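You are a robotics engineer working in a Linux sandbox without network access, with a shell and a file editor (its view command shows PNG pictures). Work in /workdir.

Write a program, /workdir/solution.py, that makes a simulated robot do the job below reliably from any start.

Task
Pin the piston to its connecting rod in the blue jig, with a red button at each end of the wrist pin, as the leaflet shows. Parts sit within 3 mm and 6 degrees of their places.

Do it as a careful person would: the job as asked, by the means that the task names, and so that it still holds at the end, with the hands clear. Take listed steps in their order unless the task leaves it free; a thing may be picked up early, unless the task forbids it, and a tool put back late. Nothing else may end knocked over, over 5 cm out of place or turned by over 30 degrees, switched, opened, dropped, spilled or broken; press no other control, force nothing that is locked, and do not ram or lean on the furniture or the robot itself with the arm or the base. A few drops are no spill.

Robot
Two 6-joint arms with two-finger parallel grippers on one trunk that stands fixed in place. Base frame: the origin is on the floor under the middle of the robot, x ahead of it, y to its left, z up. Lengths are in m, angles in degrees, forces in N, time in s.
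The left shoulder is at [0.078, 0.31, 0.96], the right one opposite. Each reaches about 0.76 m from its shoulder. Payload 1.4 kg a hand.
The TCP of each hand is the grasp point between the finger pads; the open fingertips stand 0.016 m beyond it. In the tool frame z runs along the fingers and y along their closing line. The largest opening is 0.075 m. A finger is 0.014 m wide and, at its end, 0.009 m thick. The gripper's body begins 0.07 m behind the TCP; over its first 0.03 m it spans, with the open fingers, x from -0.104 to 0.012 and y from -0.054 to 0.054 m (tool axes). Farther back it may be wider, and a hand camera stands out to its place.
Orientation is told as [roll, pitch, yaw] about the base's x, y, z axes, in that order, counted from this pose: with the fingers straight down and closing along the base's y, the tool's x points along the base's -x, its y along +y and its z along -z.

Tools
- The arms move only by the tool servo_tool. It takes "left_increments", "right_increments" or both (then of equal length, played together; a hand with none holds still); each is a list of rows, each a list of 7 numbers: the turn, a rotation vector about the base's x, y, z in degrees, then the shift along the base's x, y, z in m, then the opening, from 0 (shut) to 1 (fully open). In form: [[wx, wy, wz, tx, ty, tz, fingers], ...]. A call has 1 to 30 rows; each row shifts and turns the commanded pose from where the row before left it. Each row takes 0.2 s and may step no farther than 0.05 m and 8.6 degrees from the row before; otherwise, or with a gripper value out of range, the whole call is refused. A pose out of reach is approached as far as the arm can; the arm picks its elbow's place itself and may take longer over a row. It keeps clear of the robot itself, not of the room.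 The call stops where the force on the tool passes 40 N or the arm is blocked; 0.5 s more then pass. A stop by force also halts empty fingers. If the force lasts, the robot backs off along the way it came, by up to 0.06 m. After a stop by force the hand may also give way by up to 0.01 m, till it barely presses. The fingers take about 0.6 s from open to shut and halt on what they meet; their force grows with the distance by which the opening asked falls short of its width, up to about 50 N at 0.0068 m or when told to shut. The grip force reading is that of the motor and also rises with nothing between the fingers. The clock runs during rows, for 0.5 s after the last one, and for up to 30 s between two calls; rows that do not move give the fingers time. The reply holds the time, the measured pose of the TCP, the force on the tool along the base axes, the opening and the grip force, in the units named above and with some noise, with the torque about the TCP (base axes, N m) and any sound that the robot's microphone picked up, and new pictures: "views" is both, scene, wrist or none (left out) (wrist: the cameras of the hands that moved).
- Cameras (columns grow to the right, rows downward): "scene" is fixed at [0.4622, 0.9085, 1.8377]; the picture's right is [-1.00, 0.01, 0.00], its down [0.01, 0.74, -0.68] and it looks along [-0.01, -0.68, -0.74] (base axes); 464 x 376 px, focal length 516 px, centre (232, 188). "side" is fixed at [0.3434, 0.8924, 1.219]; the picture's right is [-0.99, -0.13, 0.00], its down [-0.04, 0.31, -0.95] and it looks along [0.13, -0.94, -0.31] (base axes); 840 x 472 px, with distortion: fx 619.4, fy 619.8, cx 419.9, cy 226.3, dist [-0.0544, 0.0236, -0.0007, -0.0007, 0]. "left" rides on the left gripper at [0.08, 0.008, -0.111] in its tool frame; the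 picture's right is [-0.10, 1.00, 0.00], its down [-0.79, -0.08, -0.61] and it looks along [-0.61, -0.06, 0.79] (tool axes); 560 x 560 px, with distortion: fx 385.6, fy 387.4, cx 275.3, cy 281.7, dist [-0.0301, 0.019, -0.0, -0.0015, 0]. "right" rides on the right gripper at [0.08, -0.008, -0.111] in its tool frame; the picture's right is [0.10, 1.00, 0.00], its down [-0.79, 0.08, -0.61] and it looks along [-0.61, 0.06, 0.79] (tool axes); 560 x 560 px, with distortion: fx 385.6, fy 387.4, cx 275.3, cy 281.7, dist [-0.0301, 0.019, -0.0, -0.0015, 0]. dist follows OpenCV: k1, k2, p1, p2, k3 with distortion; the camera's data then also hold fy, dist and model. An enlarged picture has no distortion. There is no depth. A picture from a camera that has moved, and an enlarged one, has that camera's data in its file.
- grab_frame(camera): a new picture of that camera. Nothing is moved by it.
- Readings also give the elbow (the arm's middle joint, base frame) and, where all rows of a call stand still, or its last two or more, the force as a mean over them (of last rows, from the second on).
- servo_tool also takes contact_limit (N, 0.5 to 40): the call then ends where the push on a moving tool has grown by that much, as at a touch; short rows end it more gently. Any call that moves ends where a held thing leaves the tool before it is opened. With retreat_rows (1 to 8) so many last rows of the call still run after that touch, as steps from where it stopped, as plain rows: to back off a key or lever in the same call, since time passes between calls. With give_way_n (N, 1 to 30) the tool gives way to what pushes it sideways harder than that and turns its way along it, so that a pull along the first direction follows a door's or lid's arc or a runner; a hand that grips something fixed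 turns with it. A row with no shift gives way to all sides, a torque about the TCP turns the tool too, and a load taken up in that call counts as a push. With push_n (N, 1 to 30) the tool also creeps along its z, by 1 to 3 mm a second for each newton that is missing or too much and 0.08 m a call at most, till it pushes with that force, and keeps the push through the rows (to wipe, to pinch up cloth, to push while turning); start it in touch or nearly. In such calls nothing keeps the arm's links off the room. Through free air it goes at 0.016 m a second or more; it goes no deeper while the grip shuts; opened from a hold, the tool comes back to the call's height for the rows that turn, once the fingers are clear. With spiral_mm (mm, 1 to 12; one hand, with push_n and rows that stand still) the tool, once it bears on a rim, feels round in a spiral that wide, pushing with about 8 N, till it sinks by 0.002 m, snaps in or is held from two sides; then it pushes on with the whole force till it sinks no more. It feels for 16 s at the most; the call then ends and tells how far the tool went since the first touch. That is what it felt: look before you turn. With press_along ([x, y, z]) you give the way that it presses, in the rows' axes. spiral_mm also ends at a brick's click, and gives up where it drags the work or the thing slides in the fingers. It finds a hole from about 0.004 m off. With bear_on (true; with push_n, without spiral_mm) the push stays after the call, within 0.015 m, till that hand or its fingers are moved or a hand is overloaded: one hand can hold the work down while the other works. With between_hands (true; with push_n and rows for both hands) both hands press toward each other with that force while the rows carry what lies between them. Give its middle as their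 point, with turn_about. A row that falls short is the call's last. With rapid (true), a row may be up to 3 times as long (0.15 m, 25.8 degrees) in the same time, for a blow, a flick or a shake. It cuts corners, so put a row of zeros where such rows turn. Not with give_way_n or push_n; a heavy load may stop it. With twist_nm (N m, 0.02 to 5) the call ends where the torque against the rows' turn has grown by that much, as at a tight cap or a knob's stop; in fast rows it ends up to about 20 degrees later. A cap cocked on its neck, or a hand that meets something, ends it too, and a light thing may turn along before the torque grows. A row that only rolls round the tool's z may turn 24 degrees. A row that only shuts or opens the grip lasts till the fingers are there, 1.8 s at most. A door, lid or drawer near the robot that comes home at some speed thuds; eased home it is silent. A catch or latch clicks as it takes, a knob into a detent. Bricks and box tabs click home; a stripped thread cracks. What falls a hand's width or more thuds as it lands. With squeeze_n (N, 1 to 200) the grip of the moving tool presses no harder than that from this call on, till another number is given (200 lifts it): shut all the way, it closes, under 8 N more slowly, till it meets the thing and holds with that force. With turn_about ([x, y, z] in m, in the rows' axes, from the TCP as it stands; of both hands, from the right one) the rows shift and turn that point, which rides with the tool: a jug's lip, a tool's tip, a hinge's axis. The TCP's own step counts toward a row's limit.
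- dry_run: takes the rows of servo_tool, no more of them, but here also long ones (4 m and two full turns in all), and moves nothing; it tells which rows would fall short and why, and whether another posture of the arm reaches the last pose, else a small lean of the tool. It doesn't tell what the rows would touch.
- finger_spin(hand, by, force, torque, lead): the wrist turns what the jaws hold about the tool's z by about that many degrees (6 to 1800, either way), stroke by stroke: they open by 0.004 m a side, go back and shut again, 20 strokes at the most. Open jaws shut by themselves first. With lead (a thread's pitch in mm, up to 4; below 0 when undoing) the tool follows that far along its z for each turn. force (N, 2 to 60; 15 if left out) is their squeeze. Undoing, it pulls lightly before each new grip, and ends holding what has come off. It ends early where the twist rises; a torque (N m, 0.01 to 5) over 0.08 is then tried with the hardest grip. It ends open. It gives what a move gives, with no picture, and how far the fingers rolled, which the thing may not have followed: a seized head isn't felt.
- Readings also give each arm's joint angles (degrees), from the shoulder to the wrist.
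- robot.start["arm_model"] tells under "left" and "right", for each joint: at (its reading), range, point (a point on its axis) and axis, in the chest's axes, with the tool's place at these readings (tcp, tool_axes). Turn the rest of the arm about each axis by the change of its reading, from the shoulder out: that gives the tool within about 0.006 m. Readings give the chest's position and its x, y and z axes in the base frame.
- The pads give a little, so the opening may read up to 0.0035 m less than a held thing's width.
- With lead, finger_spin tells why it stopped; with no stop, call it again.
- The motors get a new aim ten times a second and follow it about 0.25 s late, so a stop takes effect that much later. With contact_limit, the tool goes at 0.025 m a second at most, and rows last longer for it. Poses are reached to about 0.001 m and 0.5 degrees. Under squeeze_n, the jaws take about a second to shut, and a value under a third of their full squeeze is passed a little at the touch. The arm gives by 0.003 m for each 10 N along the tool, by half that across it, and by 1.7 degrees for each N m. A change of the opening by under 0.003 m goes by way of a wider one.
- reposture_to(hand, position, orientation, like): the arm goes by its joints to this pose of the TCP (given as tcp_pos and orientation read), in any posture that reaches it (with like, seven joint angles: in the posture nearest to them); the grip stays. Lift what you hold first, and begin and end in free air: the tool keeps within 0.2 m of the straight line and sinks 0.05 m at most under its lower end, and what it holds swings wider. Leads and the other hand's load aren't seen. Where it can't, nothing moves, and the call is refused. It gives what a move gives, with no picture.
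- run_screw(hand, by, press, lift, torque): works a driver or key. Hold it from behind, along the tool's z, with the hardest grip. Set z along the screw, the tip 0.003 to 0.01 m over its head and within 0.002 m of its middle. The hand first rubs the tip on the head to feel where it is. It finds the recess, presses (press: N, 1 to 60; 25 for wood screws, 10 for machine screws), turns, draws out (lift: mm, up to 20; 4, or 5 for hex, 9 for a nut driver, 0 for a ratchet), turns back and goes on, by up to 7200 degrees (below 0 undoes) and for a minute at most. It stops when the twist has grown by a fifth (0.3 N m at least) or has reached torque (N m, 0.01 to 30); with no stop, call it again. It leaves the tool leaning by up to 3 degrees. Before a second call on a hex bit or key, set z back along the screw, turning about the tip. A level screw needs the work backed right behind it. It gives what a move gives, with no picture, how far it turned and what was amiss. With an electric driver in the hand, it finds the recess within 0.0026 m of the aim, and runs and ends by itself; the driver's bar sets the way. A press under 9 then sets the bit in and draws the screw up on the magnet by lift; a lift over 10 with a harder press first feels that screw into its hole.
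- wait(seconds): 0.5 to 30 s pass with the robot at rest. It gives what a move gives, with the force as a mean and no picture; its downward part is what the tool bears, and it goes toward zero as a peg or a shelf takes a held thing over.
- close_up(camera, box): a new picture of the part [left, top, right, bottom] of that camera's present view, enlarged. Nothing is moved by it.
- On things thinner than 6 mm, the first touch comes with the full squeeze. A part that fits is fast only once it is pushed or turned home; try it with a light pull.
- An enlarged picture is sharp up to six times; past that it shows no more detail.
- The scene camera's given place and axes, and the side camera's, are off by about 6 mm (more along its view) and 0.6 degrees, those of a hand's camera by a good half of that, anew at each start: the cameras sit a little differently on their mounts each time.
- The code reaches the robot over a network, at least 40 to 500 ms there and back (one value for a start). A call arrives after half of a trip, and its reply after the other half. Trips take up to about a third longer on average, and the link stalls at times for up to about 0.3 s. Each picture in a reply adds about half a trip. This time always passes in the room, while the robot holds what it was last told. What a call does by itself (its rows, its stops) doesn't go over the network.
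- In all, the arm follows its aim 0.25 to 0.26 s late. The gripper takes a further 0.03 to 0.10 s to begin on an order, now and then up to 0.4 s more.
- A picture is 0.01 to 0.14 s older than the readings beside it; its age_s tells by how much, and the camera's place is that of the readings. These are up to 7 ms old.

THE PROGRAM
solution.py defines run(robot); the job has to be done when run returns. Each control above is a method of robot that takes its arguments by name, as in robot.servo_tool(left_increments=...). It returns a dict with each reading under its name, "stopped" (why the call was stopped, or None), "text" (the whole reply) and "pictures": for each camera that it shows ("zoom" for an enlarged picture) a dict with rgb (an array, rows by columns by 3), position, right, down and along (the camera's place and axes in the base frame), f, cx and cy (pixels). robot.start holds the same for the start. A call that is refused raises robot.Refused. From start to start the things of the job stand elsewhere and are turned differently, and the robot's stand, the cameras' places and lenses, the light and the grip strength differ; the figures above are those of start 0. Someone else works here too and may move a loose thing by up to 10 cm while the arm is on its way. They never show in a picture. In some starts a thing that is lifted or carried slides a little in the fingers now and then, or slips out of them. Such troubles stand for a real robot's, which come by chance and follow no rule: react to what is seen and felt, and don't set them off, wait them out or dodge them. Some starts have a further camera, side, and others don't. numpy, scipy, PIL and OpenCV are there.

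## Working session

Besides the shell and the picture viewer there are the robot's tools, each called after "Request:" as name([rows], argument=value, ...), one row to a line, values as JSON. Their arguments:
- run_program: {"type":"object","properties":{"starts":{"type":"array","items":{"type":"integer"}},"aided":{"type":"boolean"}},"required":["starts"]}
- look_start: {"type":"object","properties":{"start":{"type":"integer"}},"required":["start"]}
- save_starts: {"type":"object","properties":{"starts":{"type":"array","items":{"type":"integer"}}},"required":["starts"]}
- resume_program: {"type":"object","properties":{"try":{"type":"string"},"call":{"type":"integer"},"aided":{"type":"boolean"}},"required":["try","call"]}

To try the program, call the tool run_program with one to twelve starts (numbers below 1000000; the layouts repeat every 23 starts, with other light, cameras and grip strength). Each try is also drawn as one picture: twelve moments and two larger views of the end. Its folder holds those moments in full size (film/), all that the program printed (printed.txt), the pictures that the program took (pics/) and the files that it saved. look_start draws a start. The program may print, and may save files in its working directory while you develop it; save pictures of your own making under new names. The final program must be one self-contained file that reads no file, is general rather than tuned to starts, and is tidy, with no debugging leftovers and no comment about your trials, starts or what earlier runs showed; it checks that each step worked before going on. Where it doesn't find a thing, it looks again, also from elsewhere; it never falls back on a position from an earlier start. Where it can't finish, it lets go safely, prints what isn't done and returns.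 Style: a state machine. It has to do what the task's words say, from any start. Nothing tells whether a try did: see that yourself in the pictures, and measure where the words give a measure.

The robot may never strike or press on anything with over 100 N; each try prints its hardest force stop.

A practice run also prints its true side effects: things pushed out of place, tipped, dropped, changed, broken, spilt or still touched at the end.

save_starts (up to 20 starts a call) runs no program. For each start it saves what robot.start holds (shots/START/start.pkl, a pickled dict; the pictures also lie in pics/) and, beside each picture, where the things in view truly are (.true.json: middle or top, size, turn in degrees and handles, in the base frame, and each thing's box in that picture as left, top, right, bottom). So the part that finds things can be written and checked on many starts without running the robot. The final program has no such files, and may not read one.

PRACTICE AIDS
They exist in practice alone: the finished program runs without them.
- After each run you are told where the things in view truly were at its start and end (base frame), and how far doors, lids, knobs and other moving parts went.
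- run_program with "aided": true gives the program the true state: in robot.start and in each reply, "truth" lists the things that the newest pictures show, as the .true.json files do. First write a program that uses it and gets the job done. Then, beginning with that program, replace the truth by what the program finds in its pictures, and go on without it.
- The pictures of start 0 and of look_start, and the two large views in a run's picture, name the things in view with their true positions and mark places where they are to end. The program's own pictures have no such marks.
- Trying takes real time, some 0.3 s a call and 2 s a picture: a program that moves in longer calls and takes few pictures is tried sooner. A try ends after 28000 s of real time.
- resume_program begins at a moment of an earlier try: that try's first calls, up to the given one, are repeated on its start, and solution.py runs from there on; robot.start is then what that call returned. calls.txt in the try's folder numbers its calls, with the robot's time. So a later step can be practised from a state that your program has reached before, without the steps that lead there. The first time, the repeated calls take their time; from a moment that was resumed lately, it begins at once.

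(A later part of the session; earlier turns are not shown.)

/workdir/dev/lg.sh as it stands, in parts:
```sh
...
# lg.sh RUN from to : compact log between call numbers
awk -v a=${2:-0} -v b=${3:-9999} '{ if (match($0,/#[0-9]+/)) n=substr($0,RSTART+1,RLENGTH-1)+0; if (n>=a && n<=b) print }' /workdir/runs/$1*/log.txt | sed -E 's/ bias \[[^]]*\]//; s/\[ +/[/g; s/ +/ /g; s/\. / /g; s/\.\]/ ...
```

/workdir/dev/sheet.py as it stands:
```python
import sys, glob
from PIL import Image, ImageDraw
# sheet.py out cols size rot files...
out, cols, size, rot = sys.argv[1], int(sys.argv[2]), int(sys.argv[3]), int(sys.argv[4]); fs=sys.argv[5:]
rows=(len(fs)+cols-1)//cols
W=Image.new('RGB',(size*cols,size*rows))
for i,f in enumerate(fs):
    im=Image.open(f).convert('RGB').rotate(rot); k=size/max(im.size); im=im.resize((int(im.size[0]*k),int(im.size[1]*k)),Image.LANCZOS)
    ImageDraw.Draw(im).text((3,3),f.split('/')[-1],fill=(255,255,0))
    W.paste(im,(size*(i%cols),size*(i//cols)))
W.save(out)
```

```bash
cd /workdir; sed -n '/== choose #.* step 1/,/== survey/p' runs/052_start282/log.txt | head -70 | cut -c1-220; echo ======; grep -n -B12 -A6 "met something" runs/052_start295/log.txt | cut -c1-220
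```

```text
== choose #78 t=300 cpu=97 step 1
== fetch #78 t=300 cpu=97 step 1
  route 1.3s l w57 (0.50 0.21 lean 14 to -73)->(0.33 -0.06 lean 20 to -90) | r w57 (0.33 -0.06 lean 50 to 90)->(0.56 0.03 lean 50 to -0)
  way l 0.1s to (0.50 0.22 lean 14 to -73) n3 lack 0
  move #80 l want [-53.3 182.7  39.7] left [-1.5  1.  -1.4] 0.3d bias [-0.1 -0.5  0.5 -0.5 -0.1  0.1] F [-2.2  0.5 -0.5] w72.8
  look #81 0.7s jig0.79/0.4 str0.53/0.8 rod0.71/0.1 pis0.77/1.0 cra0.74/0.5 but0.74/0.6 pin0.71/1.0 
  move #82 l want [ -1.2  -2.4 -33.2] left [ 0.6 -1.4 -1.4] 0.5d bias [-0.  -0.2  0.1 -0.3 -0.2 -0.3] F [ 0.1  0.5 -0.6] w72.8
  look #83 0.6s jig0.75/0.2 str0.51/0.6 pis0.76/1.0 cra0.73/0.5 but0.75/0.3 pin0.70/1.0 
  move #84 l want [  0.2  -3.4 -18.6] left [-1.  -0.4  0.2] 0.3d bias [ 0.1 -0.4  0.2 -0.1 -0.2 -0.2] F [ 2.8 -0.2  0.3] w72.8
  look #85 0.5s jig0.84/0.1 str0.54/0.4 pis0.76/1.0 cra0.71/0.5 but0.76/0.2 pin0.70/0.8 
  move #87 l want [ 0.  0. 50.] left [-0.1 -1.  -0. ] 0.4d bias [ 0.1 -0.5  0.5 -0.5 -0.1  0.1] F [ 2.7  0.3 -5.2] w56.7
== carry #87 t=335 cpu=100 step 1
  look #88 1.0s jig0.77/0.2 str0.56/0.9 rod0.70/0.2 pis0.76/1.0 cra0.74/0.5 pin0.72/0.8 
  route 1.9s l w57 (0.50 0.21 lean 14 to -77)->(0.33 -0.06 lean 20 to -90) | r w57 (0.33 -0.06 lean 50 to 90)->(0.56 0.03 lean 50 to 0)
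== park #88 t=335 cpu=102 step 1
  way l 1.6s to (0.33 -0.06 lean 20 to -90) n5 lack 30
  way r 0.1s to (0.24 -0.33 lean 12 to 0) n1 lack 0
  move #90 r want [-222.  -196.3  126.8] left [ 1.  -0.1 -0.4] 0.6d bias [ 0.1  0.   0.4 -0.4  0.2  0.2] F [-0.5  0.3  0.6] w75.2
  way l 0.3s to (0.33 -0.06 lean 20 to -90) n3 lack 0
  move #93 l want [-175.3 -268.2    2.3] left [ 0.3 -1.2 -0.5] 0.1d bias [-0.  -0.4  0.  -0.1 -0.3 -0.1] F [-0.8  0.7 -5.3] w56.7
  look #94 0.8s jig0.81/0.1 str0.65/0.2 rod0.60/0.6 pis0.74/1.0 
  move #95 l want [  0.4  -3.  -29. ] left [-0.8  0.7 -1.2] 0.2d bias [-0.  -0.4 -0.1  0.  -0.3 -0.1] F [-0.8  0.8 -6. ] w56.7
  look #96 0.5s str0.72/0.2 rod0.64/0.5 pis0.72/1.0 
  move #97 l want [ -0.9   0.7 -12.7] left [ 1.1  2.6 -2. ] 0.2d bias [-0.2 -0.  -0.3  0.1 -0.3 -0.3] F [ 0.4  0.  -5.5] w56.7
  move #98 l want [0. 0. 0.] left [ 3.2 -7.5 11.5] 2.2d bias [-0.2 -0.  -0.3  0.1 -0.3 -0.3] F [-0.4  0.9 -1.7] push [-0. -0. -2.] w56.7
  move #101 l want [ 0.4  8.  49.4] left [ 1.7 -0.1 -1.6] 0.6d bias [-0.3 -0.1 -0.2 -0.  -0.1 -0.1] F [ 0.7 -1.5  0. ] w68.6
  look #102 0.4s str0.70/0.3 rod0.63/0.7 pis0.71/1.0 
== fetch #102 t=393 cpu=105 step 1
  route 1.3s r w57 (0.33 -0.06 lean 50 to 91)->(0.56 0.03 lean 50 to -0)
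  way r 0.8s to (0.33 -0.08 lean 50 to 91) n5 lack 54
  way l 0.1s to (0.24 0.33 lean 12 to -0) n1 lack 0
  move #104 l want [-84.6 375.2 157.8] left [-0.3  1.1 -5.8] 0.4d bias [-0.4  0.1  0.  -0.3 -0.3 -0.4] F [-0.4 -0.4 -0.3] w74.5
  way r 0.1s to (0.33 -0.08 lean 50 to 91) n1 lack 0
  move #106 r want [  87.3  254.3 -162.8] left [2.5 0.7 1.1] 0.4d bias [ 0.   0.3 -0.2  0.1 -0.1 -0.3] F [-0.1 -0.8 -0.6] w75.2
  look #107 0.7s str0.59/0.9 pis0.76/0.9 cra0.72/0.7 but0.70/0.4 pin0.68/1.0 
  move #109 r want [ -2.5  19.1 -24.2] left [3.1 0.  0.3] 0.4d bias [-0.1  0.3 -0.2 -0.2 -0.1 -0.2] F [ 0.3 -1.   0.1] w75.2
  look #110 1.1s str0.56/1.0 pis0.77/1.0 cra0.73/0.6 but0.71/0.4 pin0.66/1.0 
  move #111 r want [  0.3   8.  -14.8] left [-1.  -1.   0.1] 0.4d bias [-0.   0.   0.1 -0.  -0.2 -0.1] F [ 0.9  0.1 -0.2] w75.2
  look #112 0.5s str0.57/0.9 pis0.80/1.0 cra0.75/0.6 but0.73/0.4 pin0.67/1.0 
   !! 115 stopped in row 17 (right hand): the held thing left the tool; the commanded pose is now the measured one None
   TEXT 115 heard: thud | stopped in row 17 (right hand): the held thing left the tool; the commanded pose is now the measured one
  move #116 r want [-0.  0. 50.] left [ -8.3 -11.  -16.6] 4.2d bias [ 0.   0.3 -0.1  0.1 -0.2 -0.2] F [ 0.8 -1.   0. ] w0.0
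  >> Setback: the right arm was stopped: stopped in row 17 (right hand): the held thing left the tool; the commanded pose is now the measured one.
== recover #116 t=448 cpu=109 step 1
    offset depth 59.8 (mouth 18) aside [  46.2 -215.     0. ] tilt 92.2
== survey #117 t=451 cpu=109 step 1
== choose #153 t=593 cpu=171 step 1
  >> Setback: no piston was found.
== recover #153 t=593 cpu=171 step 1
== survey #153 t=593 cpu=171 step 1
== choose #187 t=747 cpu=237 step 1
  >> Setback: no piston was found.
== recover #187 t=747 cpu=237 step 1
== survey #187 t=747 cpu=237 step 1
== choose #221 t=907 cpu=297 step 1
  >> Setback: no piston was found.
== recover #221 t=907 cpu=297 step 1
== survey #221 t=907 cpu=297 step 1
== choose #255 t=1062 cpu=361 step 1
  >> Setback: no piston was found.
== recover #255 t=1062 cpu=361 step 1
== survey #255 t=1062 cpu=361 step 1
== choose #289 t=1221 cpu=418 step 1
  >> Setback: no piston was found.
== recover #289 t=1221 cpu=418 step 1
== survey #289 t=1221 cpu=418 step 1
== choose #323 t=1375 cpu=479 step 1
  >> Setback: no piston was found.
== recover #323 t=1375 cpu=479 step 1
== survey #323 t=1375 cpu=479 step 1
======
194-  look #208 7.2s jig0.77/0.6 str0.68/0.3 rod0.78/1.3 pis0.79/0.9 but0.81/0.8 pin0.77/0.8 
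195-    offset depth 34.6 (mouth 36) aside [ 0.  -1.1 -1. ] tilt 1.4
196-  move #209 r want [ 1.8  8.2 -0.7] left [ 1.9  8.1 -0.4] 1.5d bias [ 0.5  0.1  0.2 -0.3 -0.4 -0.3] F [-1.3 -2.3 -2.1] w24.1
197-  look #211 6.8s jig0.77/0.6 str0.66/0.3 rod0.78/1.3 pis0.79/0.9 but0.80/0.8 pin0.76/0.8 
198-    offset depth 34.5 (mouth 36) aside [ 0.  -0.5 -1.5] tilt 1.7
199-  move #212 r want [ 1.7  8.1 -0.7] left [ 2.2  8.7 -0.5] 1.7d bias [ 0.5  0.1  0.2 -0.3 -0.4 -0.3] F [-0.6 -2.8 -2. ] w24.1
200-  look #214 6.6s jig0.78/0.6 str0.66/0.3 rod0.78/1.3 pis0.79/0.9 but0.80/0.8 pin0.75/0.8 
201-    offset depth 34.6 (mouth 36) aside [ 0.  -0.7 -1.4] tilt 1.6
202-  move #215 r want [ 1.8  8.1 -0.7] left [ 2.3  8.7 -0.5] 1.7d bias [ 0.5  0.1  0.2 -0.3 -0.4 -0.3] F [ 0.3 -1.7 -0.9] w24.1
203-  look #217 3.5s jig0.79/0.6 str0.66/0.3 rod0.78/1.3 pis0.79/0.9 but0.80/0.8 pin0.75/0.8 
204-    offset depth 34.5 (mouth 36) aside [ 0.  -0.7 -1.4] tilt 1.6
205-  move #219 r want [ 2.1 22.1 -0.8] left [-0.2 19.1 -0.4] 3.7d bias [ 0.5  0.1  0.2 -0.3 -0.4 -0.3] F [ 5.  -0.6  0.1] w24.1
206:  >> Setback: the right arm has met something.
207-== recover #219 t=692 cpu=161 step 2
208-    offset depth 34.0 (mouth 36) aside [ 0.   1.7 -4.8] tilt 4.0
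209-  move #222 r want [ -0.4 -15.6  -0.7] left [ -1.1 -11.5  -2.1] 1.4d bias [ 0.5  0.1  0.2 -0.3 -0.4 -0.3] F [-1.4  0.6 -2.8] push [0. 0. 0.] w24.1
210-  move #223 r want [-0.1 -1.9 19.9] left [-6.3 -4.1  7.3] 1.7d bias [ 0.5 -0.5 -0.   0.5  0.3  0.1] F [ 0.3 -0.3 -6.6] w24.1
211-== carry #223 t=707 cpu=161 step 2
212-  look #224 2.4s jig0.72/0.2 str0.63/0.9 rod0.78/0.6 cra0.85/0.1 but0.82/0.2 
--
260-  look #270 4.4s jig0.77/0.7 str0.70/0.4 rod0.74/1.2 pis0.80/0.9 but0.84/0.2 pin0.81/0.1 
261-    offset depth 33.7 (mouth 36) aside [ 0.   0.2 -1.6] tilt 1.5
262-  move #271 r want [ 0.5  7.3 -0.6] left [ 0.2  6.8 -0.7] 1.2d bias [ 0.5  0.5 -0.1 -0.1 -0.5  0.1] F [ 2.  -2.  -1.9] w24.1
263-  look #273 3.3s jig0.76/0.7 str0.69/0.4 rod0.76/1.2 pis0.80/0.9 but0.85/0.3 pin0.81/0.1 
264-    offset depth 33.9 (mouth 36) aside [ 0.  -0.6 -1.2] tilt 1.3
265-  move #274 r want [ 1.3  7.5 -0.7] left [-0.3  6.7 -0.2] 1.3d bias [ 0.5  0.5 -0.1 -0.1 -0.5  0.1] F [ 3.5 -0.8 -0.5] w24.1
266-  look #276 2.9s jig0.76/0.7 str0.69/0.4 rod0.75/1.2 pis0.80/0.9 but0.84/0.3 pin0.81/0.1 
267-    offset depth 33.9 (mouth 36) aside [ 0.  -0.3 -1.3] tilt 1.5
268-  move #277 r want [ 1.3 21.5 -0.7] left [ 0.1 17.5 -0.4] 2.9d bias [ 0.5  0.5 -0.1 -0.1 -0.5  0.1] F [ 1.7 -3.9 -1.3] w24.1
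269-  look #279 1.9s jig0.75/0.7 str0.71/0.4 rod0.75/1.2 pis0.80/0.9 but0.84/0.4 pin0.81/0.1 
270-    offset depth 34.0 (mouth 36) aside [ 0.   0.  -1.9] tilt 1.8
271-  move #281 r want [ 1.2 21.5 -0.6] left [ 0.5 20.7 -0.1] 3.9d bias [ 0.5  0.5 -0.1 -0.1 -0.5  0.1] F [ 0.9 -2.9  0.6] w24.1
272:  >> Setback: the right arm has met something.
273-== recover #281 t=832 cpu=192 step 2
274-    offset depth 34.7 (mouth 36) aside [ 0.   2.  -5.2] tilt 4.0
275-  move #284 r want [ -0.8 -14.8  -0.3] left [-0.4 -9.6 -1.1] 1.3d bias [ 0.5  0.5 -0.1 -0.1 -0.5  0.1] F [-0.2  0.  -1.4] push [0. 0. 0.] w24.1
276-  move #285 r want [ 0.1 -2.6 19.8] left [ 4.7 -6.7 14.2] 1.7d bias [ 0.  -0.5 -0.5  0.5  0.5  0.3] F [-0.4 -0.2 -5.4] w24.1
277-== carry #285 t=846 cpu=192 step 2
278-  look #286 1.2s jig0.73/0.2 str0.66/1.0 rod0.76/0.6 cra0.85/0.1 but0.84/0.7 
```

View /workdir/runs/052_start282/film.png

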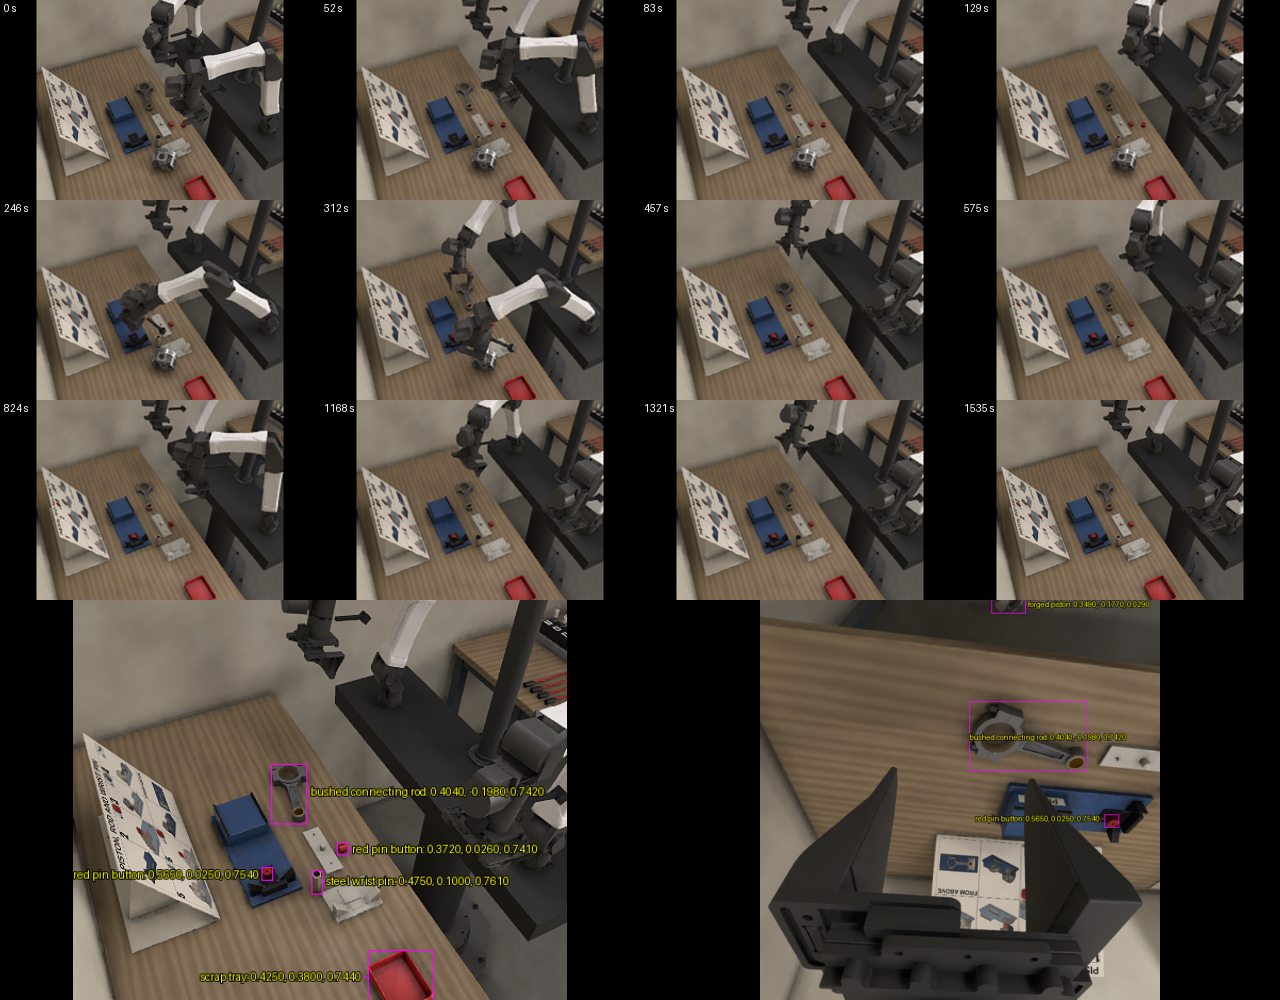

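```bash
cd /workdir; sed -n '168,200p;245,262p;278,330p' runs/052_start295/log.txt | grep -v "  look" | cut -c1-200; grep -c "" runs/052_start295/log.txt; for s in 283 290 286; do echo == $s; grep -E "stock|route|DROP" runs/052_start$s/log.txt | sed -E 's/(jig|strip|cradle|rod) \[[^]]*\] up[0-9]+;//g' | cut -c1-220 | tail -12; done
```

```text
    offset depth 55.7 (mouth 36) aside [ 0.  -1.9 22.8] tilt 0.3
  move #185 r want [  2.2   7.3 -22.5] left [-0.3 -0.3 -1.1] 0.2d bias [ 0.3 -0.2  0.1 -0.2  0.4  0.3] F [ 2.9  1.6 -5.7] w24.9
    offset depth 47.7 (mouth 36) aside [ 0.  -1.2  0.5] tilt 0.2
== slide #187 t=624 cpu=145 step 2
  move #188 r want [ 1.5  6.3 -0.4] left [-0.6  0.4 -5.2] 0.6d bias [ 0.2  0.3  0.3 -0.5  0.1 -0.2] F [-2.8 -0.6 -5.7] w24.1
    offset depth 48.7 (mouth 36) aside [0.  0.7 0.4] tilt 0.9
  move #191 r want [ 0.8  7.2 -0.5] left [-1.8  2.5 -1.4] 0.5d bias [ 0.4  0.1  0.5 -0.5 -0.2 -0.1] F [ 2.4  1.6 -3.8] w24.1
    offset depth 43.6 (mouth 36) aside [ 0.  -0.9 -0.2] tilt 0.7
  move #194 r want [ 1.2  2.  -0.6] left [ 0.9  0.2 -1. ] 0.5d bias [ 0.2  0.1  0.5 -0.5 -0.4 -0.4] F [-2.9 -1.6 -5. ] w24.1
    offset depth 41.2 (mouth 36) aside [ 0.  -1.5  0.7] tilt 0.3
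  move #197 r want [ 1.6 -0.2 -0.9] left [ 0.4 -1.9 -2.2] 0.5d bias [ 0.1  0.2  0.5 -0.5 -0.3 -0.2] F [ 1.2  0.4 -4.1] w24.1
    offset depth 41.1 (mouth 36) aside [ 0.  -2.4  0.6] tilt 0.4
  move #200 r want [ 2.  -0.4 -0.9] left [ 1.4 -0.3 -2.8] 0.5d bias [ 0.1  0.4  0.2 -0.5 -0.2 -0.5] F [-0.1  0.9 -3.4] w24.1
    offset depth 40.6 (mouth 36) aside [ 0.  -1.2  1.4] tilt 0.5
  move #203 r want [ 1.9 14.6 -1.2] left [ 3.3  5.4 -2.3] 1.3d bias [ 0.2  0.5 -0.4 -0.5 -0.5 -0.5] F [-2.7 -1.3 -3.6] w24.1
    offset depth 34.6 (mouth 36) aside [ 0.  -1.1 -1.4] tilt 1.4
  move #206 r want [ 1.8  8.2 -0.6] left [ 1.6  7.2 -2. ] 1.4d bias [ 0.5  0.   0.5 -0.5 -0.5 -0.3] F [-0.8 -2.8 -3.7] w24.1
    offset depth 34.6 (mouth 36) aside [ 0.  -1.1 -1. ] tilt 1.4
  move #209 r want [ 1.8  8.2 -0.7] left [ 1.9  8.1 -0.4] 1.5d bias [ 0.5  0.1  0.2 -0.3 -0.4 -0.3] F [-1.3 -2.3 -2.1] w24.1
    offset depth 34.5 (mouth 36) aside [ 0.  -0.5 -1.5] tilt 1.7
  move #212 r want [ 1.7  8.1 -0.7] left [ 2.2  8.7 -0.5] 1.7d bias [ 0.5  0.1  0.2 -0.3 -0.4 -0.3] F [-0.6 -2.8 -2. ] w24.1
    offset depth 45.9 (mouth 36) aside [0.  4.2 1.2] tilt 2.3
  move #256 r want [-3.4  4.  -4.1] left [ 2.  -0.4 -1.8] 0.5d bias [ 0.   0.5  0.2  0.  -0.1 -0. ] F [ 0.4  0.5 -2.8] w24.1
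    offset depth 41.9 (mouth 36) aside [ 0.  -3.  -3.5] tilt 2.3
  move #259 r want [ 2.9 -0.2  0.1] left [2. 2. 1.] 0.6d bias [ 0.   0.5  0.  -0.  -0.2 -0.1] F [-1.8 -0.9 -2.4] w24.1
    offset depth 41.5 (mouth 36) aside [ 0.  -3.   0.3] tilt 0.5
  move #262 r want [ 2.9 15.4 -0.7] left [-0.5  5.7 -0.1] 0.7d bias [ 0.   0.5  0.  -0.  -0.2 -0.1] F [-0.8 -2.  -1.5] w24.1
    offset depth 33.6 (mouth 36) aside [ 0.  -0.5 -0.2] tilt 0.8
  move #265 r want [ 0.8  7.4 -0.9] left [-0.5  7.7  0.1] 1.2d bias [ 0.   0.5  0.  -0.  -0.2 -0.1] F [ 4.7 -0.7 -1.7] w24.1
    offset depth 33.7 (mouth 36) aside [ 0.  -0.3 -1. ] tilt 1.2
  move #268 r want [ 0.7  7.3 -0.7] left [-0.5  8.  -1.7] 1.4d bias [ 0.5  0.4  0.4 -0.5 -0.5  0.2] F [-1.1 -1.2 -3.3] w24.1
    offset depth 33.7 (mouth 36) aside [ 0.   0.2 -1.6] tilt 1.5
  move #271 r want [ 0.5  7.3 -0.6] left [ 0.2  6.8 -0.7] 1.2d bias [ 0.5  0.5 -0.1 -0.1 -0.5  0.1] F [ 2.  -2.  -1.9] w24.1
  route 0.8s r w24 (0.49 -0.15 lean 16 to 97)->(0.50 -0.12 lean 15 to 92)
== present #286 t=846 cpu=193 step 2
  way r 0.0s to (0.50 -0.17 lean 15 to 92) n1 lack 0
  move #287 r want [  4.8 -18.5  19.6] left [ 0.6 -4.1  2.1] 1.1d bias [ 0.1 -0.5  0.4 -0.1  0.5  0.3] F [ 0.9  0.1 -6.2] w24.1
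  way l 0.2s to (0.49 0.14 lean 48 to -90) n1 lack 0
  move #289 l want [ 134.7   59.2 -128.4] left [ 1.1 -0.6  2. ] 0.8d bias [-0.1 -0.3 -0.2 -0.3 -0.  -0. ] F [-3.4 -0.7  0.5] w74.7
    offset depth 47.8 (mouth 36) aside [ 0.  -1.9 22.6] tilt 1.2
  move #294 r want [  1.6  -0.6 -21.5] left [-1.2  0.5 -2.5] 0.3d bias [ 0.  -0.2  0.4 -0.2  0.2  0.4] F [-0.6 -0.8 -5.4] w24.0
    offset depth 49.0 (mouth 36) aside [0.  1.  4.6] tilt 1.8
  move #297 r want [-0.6  1.  -1.9] left [-0.7 -1.6 -0.2] 0.2d bias [ 0.  -0.3  0.5 -0.3  0.4  0.3] F [-1.4 -0.3 -5.7] w24.0
    offset depth 48.8 (mouth 36) aside [ 0.  -0.3  0.1] tilt 0.3
== slide #299 t=878 cpu=200 step 2
  move #300 r want [0.6 7.5 0.2] left [-1.1  0.1 -1. ] 0.1d bias [ 0.1 -0.3  0.4 -0.2  0.4  0.2] F [ 3.5  1.5 -5.1] w24.0
    offset depth 40.6 (mouth 36) aside [ 0.   0.4 -0.7] tilt 0.1
  move #303 r want [-0.6 -0.8  0.7] left [ 2.9 -0.9 -0.5] 0.2d bias [ 0.  -0.  -0.3 -0.2  0.4  0.4] F [-3.3 -1.6 -6. ] w24.0
    offset depth 41.0 (mouth 36) aside [ 0.  -1.6  0.4] tilt 0.3
  move #306 r want [ 1.3 -0.4 -0.2] left [ 0.6 -1.3  0.5] 0.1d bias [-0.  -0.1 -0.3 -0.1  0.4  0.3] F [ 5.5  1.2 -5.5] w24.0
    offset depth 41.5 (mouth 36) aside [ 0.  -0.2 -0.5] tilt 0.2
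  move #309 r want [ 0.6 15.5  0.4] left [-1.3  0.5 -0.4] 0.2d bias [ 0.1 -0.2  0.  -0.2  0.3  0.4] F [-0.6 -0.3 -5.6] w24.0
    offset depth 27.5 (mouth 36) aside [0.  0.1 0.4] tilt 0.4
  move #312 r want [ 0.4 15.6  0.1] left [-3.  -0.3 -1.3] 0.2d bias [ 0.1 -0.3  0.5 -0.4  0.4  0.4] F [ 4.   1.6 -4.9] w24.0
    offset depth 11.5 (mouth 36) aside [0.  0.7 0.4] tilt 0.5
== centre #314 t=910 cpu=209 step 2
  move #315 r want [-0.4 11.7  0.2] left [-1.1 -0.7 -1.4] 0.1d bias [ 0.1 -0.1  0.2 -0.2  0.4  0.3] F [ 0.4  0.2 -5.5] w24.0
    offset depth -0.7 (mouth 36) aside [ 0.  -0.5  0.9] tilt 0.5
  move #318 r want [ 0.5 -0.6 -0.1] left [-0.4 -0.9 -1.5] 0.2d bias [ 0.1  0.1 -0.1 -0.   0.5  0.2] F [ 1.  -0.1 -6. ] w24.0
    offset depth -0.5 (mouth 36) aside [ 0.  -0.6  1.1] tilt 0.5
  move #321 r want [ 0.7 -0.4 -0.4] left [-0.8  0.4  0.6] 0.3d bias [ 0.2 -0.1  0.1 -0.2  0.5  0.3] F [-1.5 -0.9 -6.2] w24.0
    offset depth 0.3 (mouth 36) aside [0. 0. 1.] tilt 0.3
  move #324 r want [ 0.2  0.4 -0.6] left [0.3 1.4 0.1] 0.3d bias [ 0.1  0.1 -0.2 -0.   0.2  0.4] F [-1.3 -1.1 -6.6] w24.0
    offset depth 0.8 (mouth 36) aside [ 0.  -0.2 -0. ] tilt 0.3
  move #327 r want [-0.   0.9  0.4] left [-1.2 -0.9 -0.3] 0.3d bias [ 0.1 -0.1  0.4 -0.4  0.3  0.5] F [ 0.4  0.6 -5.1] w24.0
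    offset depth -0.6 (mouth 36) aside [ 0.   0.3 -0.1] tilt 0.3
    offset depth -0.1 (mouth 36) aside [ 0.   0.4 -0.5] tilt 0.3
  move #335 r want [ 0.2 -4.6 49.8] left [-1.  -0.6 -1.2] 0.2d bias [ 0.1 -0.2  0.4 -0.4  0.4  0.5] F [-6.5 -2.8 -1.3] w36.4
== check #335 t=956 cpu=219 step 2
455
== 283
  route 8.1s l w23 (0.44 0.21 lean 50 to -2)->(0.55 0.17 lean 46 to 60 back)
  route 19.0s l w22 (0.44 0.21 lean 47 to -1)->(0.35 0.00 lean 19 to -137 back) | l w23 (0.35 -0.00 lean 10 to -135)->(0.56 0.18 lean 23 to -28)
  route 11.4s l w23 (0.35 0.01 lean 12 to -146)->(0.56 0.18 lean 23 to -28)
  route 6.0s l w22 (0.35 0.01 lean 26 to -138)->(0.56 0.18 lean 23 to -45)
  DROP at [525.5 132.9 905. ]
  stock 91s    piston [555.7 178.2 793.6] up1;  button [554.9 179.2 754.1] up1; pin [557.1 180.  793.6] up0; button [522.2 128.2 752.6] up87;
  stock 50s    piston [555.1 177.9 794. ] up1;  button [554.8 179.1 754.1] up1; pin [557.1 180.  793.6] up0; button [521.5 128.1 753.3] up89;
  stock 66s    piston [555.2 177.9 793.8] up1;  button [554.6 178.9 754.1] up1; pin [557.1 180.  793.6] up0; button [521.8 128.1 752.6] up88;
  stock 44s    piston [554.7 177.7 794.1] up1;  button [554.6 178.8 754.1] up1; pin [557.1 180.  793.6] up0; button [521.2 128.  753.4] up89;
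  stock 34s    piston [555.  177.8 794. ] up1;  button [554.4 178.6 754.1] up1; pin [557.1 180.  793.6] up0; button [521.5 127.9 752.8] up87;
  stock 25s    piston [554.6 177.5 794.2] up1;  button [554.4 178.5 754.1] up1; pin [557.1 180.  793.6] up0; button [520.8 127.9 753.5] up88;
  stock 75s    piston [554.9 177.5 794. ] up1;  button [554.3 178.4 754.1] up1; pin [557.1 180.  793.6] up0; button [520.9 127.6 753.4] up88;
== 290
  route 8.8s l w57 (0.38 -0.01 lean 40 to -87)->(0.61 0.14 lean 40 to 0)
  route 4.7s r w50 (0.46 -0.18 lean 36 to 12)->(0.57 -0.02 lean 35 to 0)
  route 2.9s r w51 (0.46 -0.18 lean 35 to 11)->(0.57 -0.02 lean 38 to -0)
  route 6.1s l w23 (0.38 0.08 lean 45 to -112)->(0.61 0.13 lean 45 to -45)
  route 2.7s l w22 (0.39 0.08 lean 45 to -113)->(0.61 0.14 lean 49 to -59)
  stock 234s    piston [614.9 126.  794. ] up0;  button [615.7 126.2 754.3] up0; pin [615.6 125.5 793.8] up0; button [574.1 131.3 751.5] up90;
  stock 154s    piston [614.6 126.  793.9] up0;  button [615.4 126.1 754.3] up0; pin [615.6 125.5 793.8] up0; button [577.9 133.6 745.9] up128;
  stock 47s    piston [614.3 125.9 794. ] up0;  button [615.2 126.1 754.3] up0; pin [615.6 125.5 793.8] up0; button [574.2 132.1 751. ] up35;
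  stock 100s    piston [614.2 126.  794. ] up0;  button [615.  126.  754.4] up0; pin [615.6 125.5 793.8] up0; button [576.9 132.9 748.1] up59;
  stock 26s    piston [613.9 125.8 794. ] up0;  button [614.9 125.9 754.4] up0; pin [615.6 125.5 793.8] up0; button [574.9 132.7 750.2] up76;
  stock 74s    piston [613.9 125.9 794. ] up0;  button [614.6 125.9 754.4] up0; pin [615.6 125.5 793.8] up0; button [576.5 133.3 746.8] up128;
  stock 22s    piston [613.6 125.8 794.1] up0;  button [614.6 125.9 754.4] up0; pin [615.6 125.5 793.8] up0; button [572.8 131.2 751.3] up89;
== 286
  route 0.8s r w51 (0.40 -0.36 lean 31 to -39)->(0.52 -0.13 lean 30 to 0)
  route 7.8s l w23 (0.33 -0.09 lean 35 to -138)->(0.56 0.03 lean 35 to -30)
  route 4.5s l w22 (0.32 -0.10 lean 35 to -138)->(0.56 0.02 lean 36 to -28)
  route 13.1s l w23 (0.32 0.07 lean 36 to -39)->(0.56 0.03 lean 35 to -30)
  route 4.6s l w21 (0.32 0.07 lean 35 to -40)->(0.56 0.03 lean 34 to -31)
  DROP at [566.5  23.3 890.3]
  stock 175s    piston [564.7  24.3 794.1] up0;  button [565.7  24.2 754.1] up0; pin [566.2  24.3 793.4] up0; button [565.3  25.1 847.1] up50;
  stock 216s    piston [564.7  24.3 794. ] up0;  button [565.6  24.2 754.1] up0; pin [566.2  24.3 793.4] up0; button [565.5  25.4 847.9] up45;
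  route 41.9s l w23 (0.56 0.03 lean 31 to 25 back)->(0.34 0.28 lean 15 to -0) | l w23 (0.36 0.28 lean 25 to -180 back)->(0.56 0.03 lean 65 to -45)
  route 62.8s l w22 (0.57 0.02 lean 31 to 24 back)->(0.34 0.29 lean 15 to -29) | l w23 (0.36 0.27 lean 25 to 150 back)->(0.56 0.03 lean 64 to -45)
  route 2.7s l w23 (0.36 0.27 lean 25 to 152 back)->(0.56 0.03 lean 65 to -75)
  route 3.2s l w22 (0.36 0.27 lean 25 to 153 back)->(0.56 0.03 lean 62 to -60)
```

```bash
cd /workdir; f() { ls runs/052_start$1/v*_$2s.jpg | tail -$3 | head -1; }; python3 dev/sheet.py pics/a.png 3 600 0 $(f 283 0 1) $(f 283 3 1) $(f 283 5 1) $(f 290 0 1) $(f 290 3 1) $(f 290 5 1)
```

```text
(no output)
```

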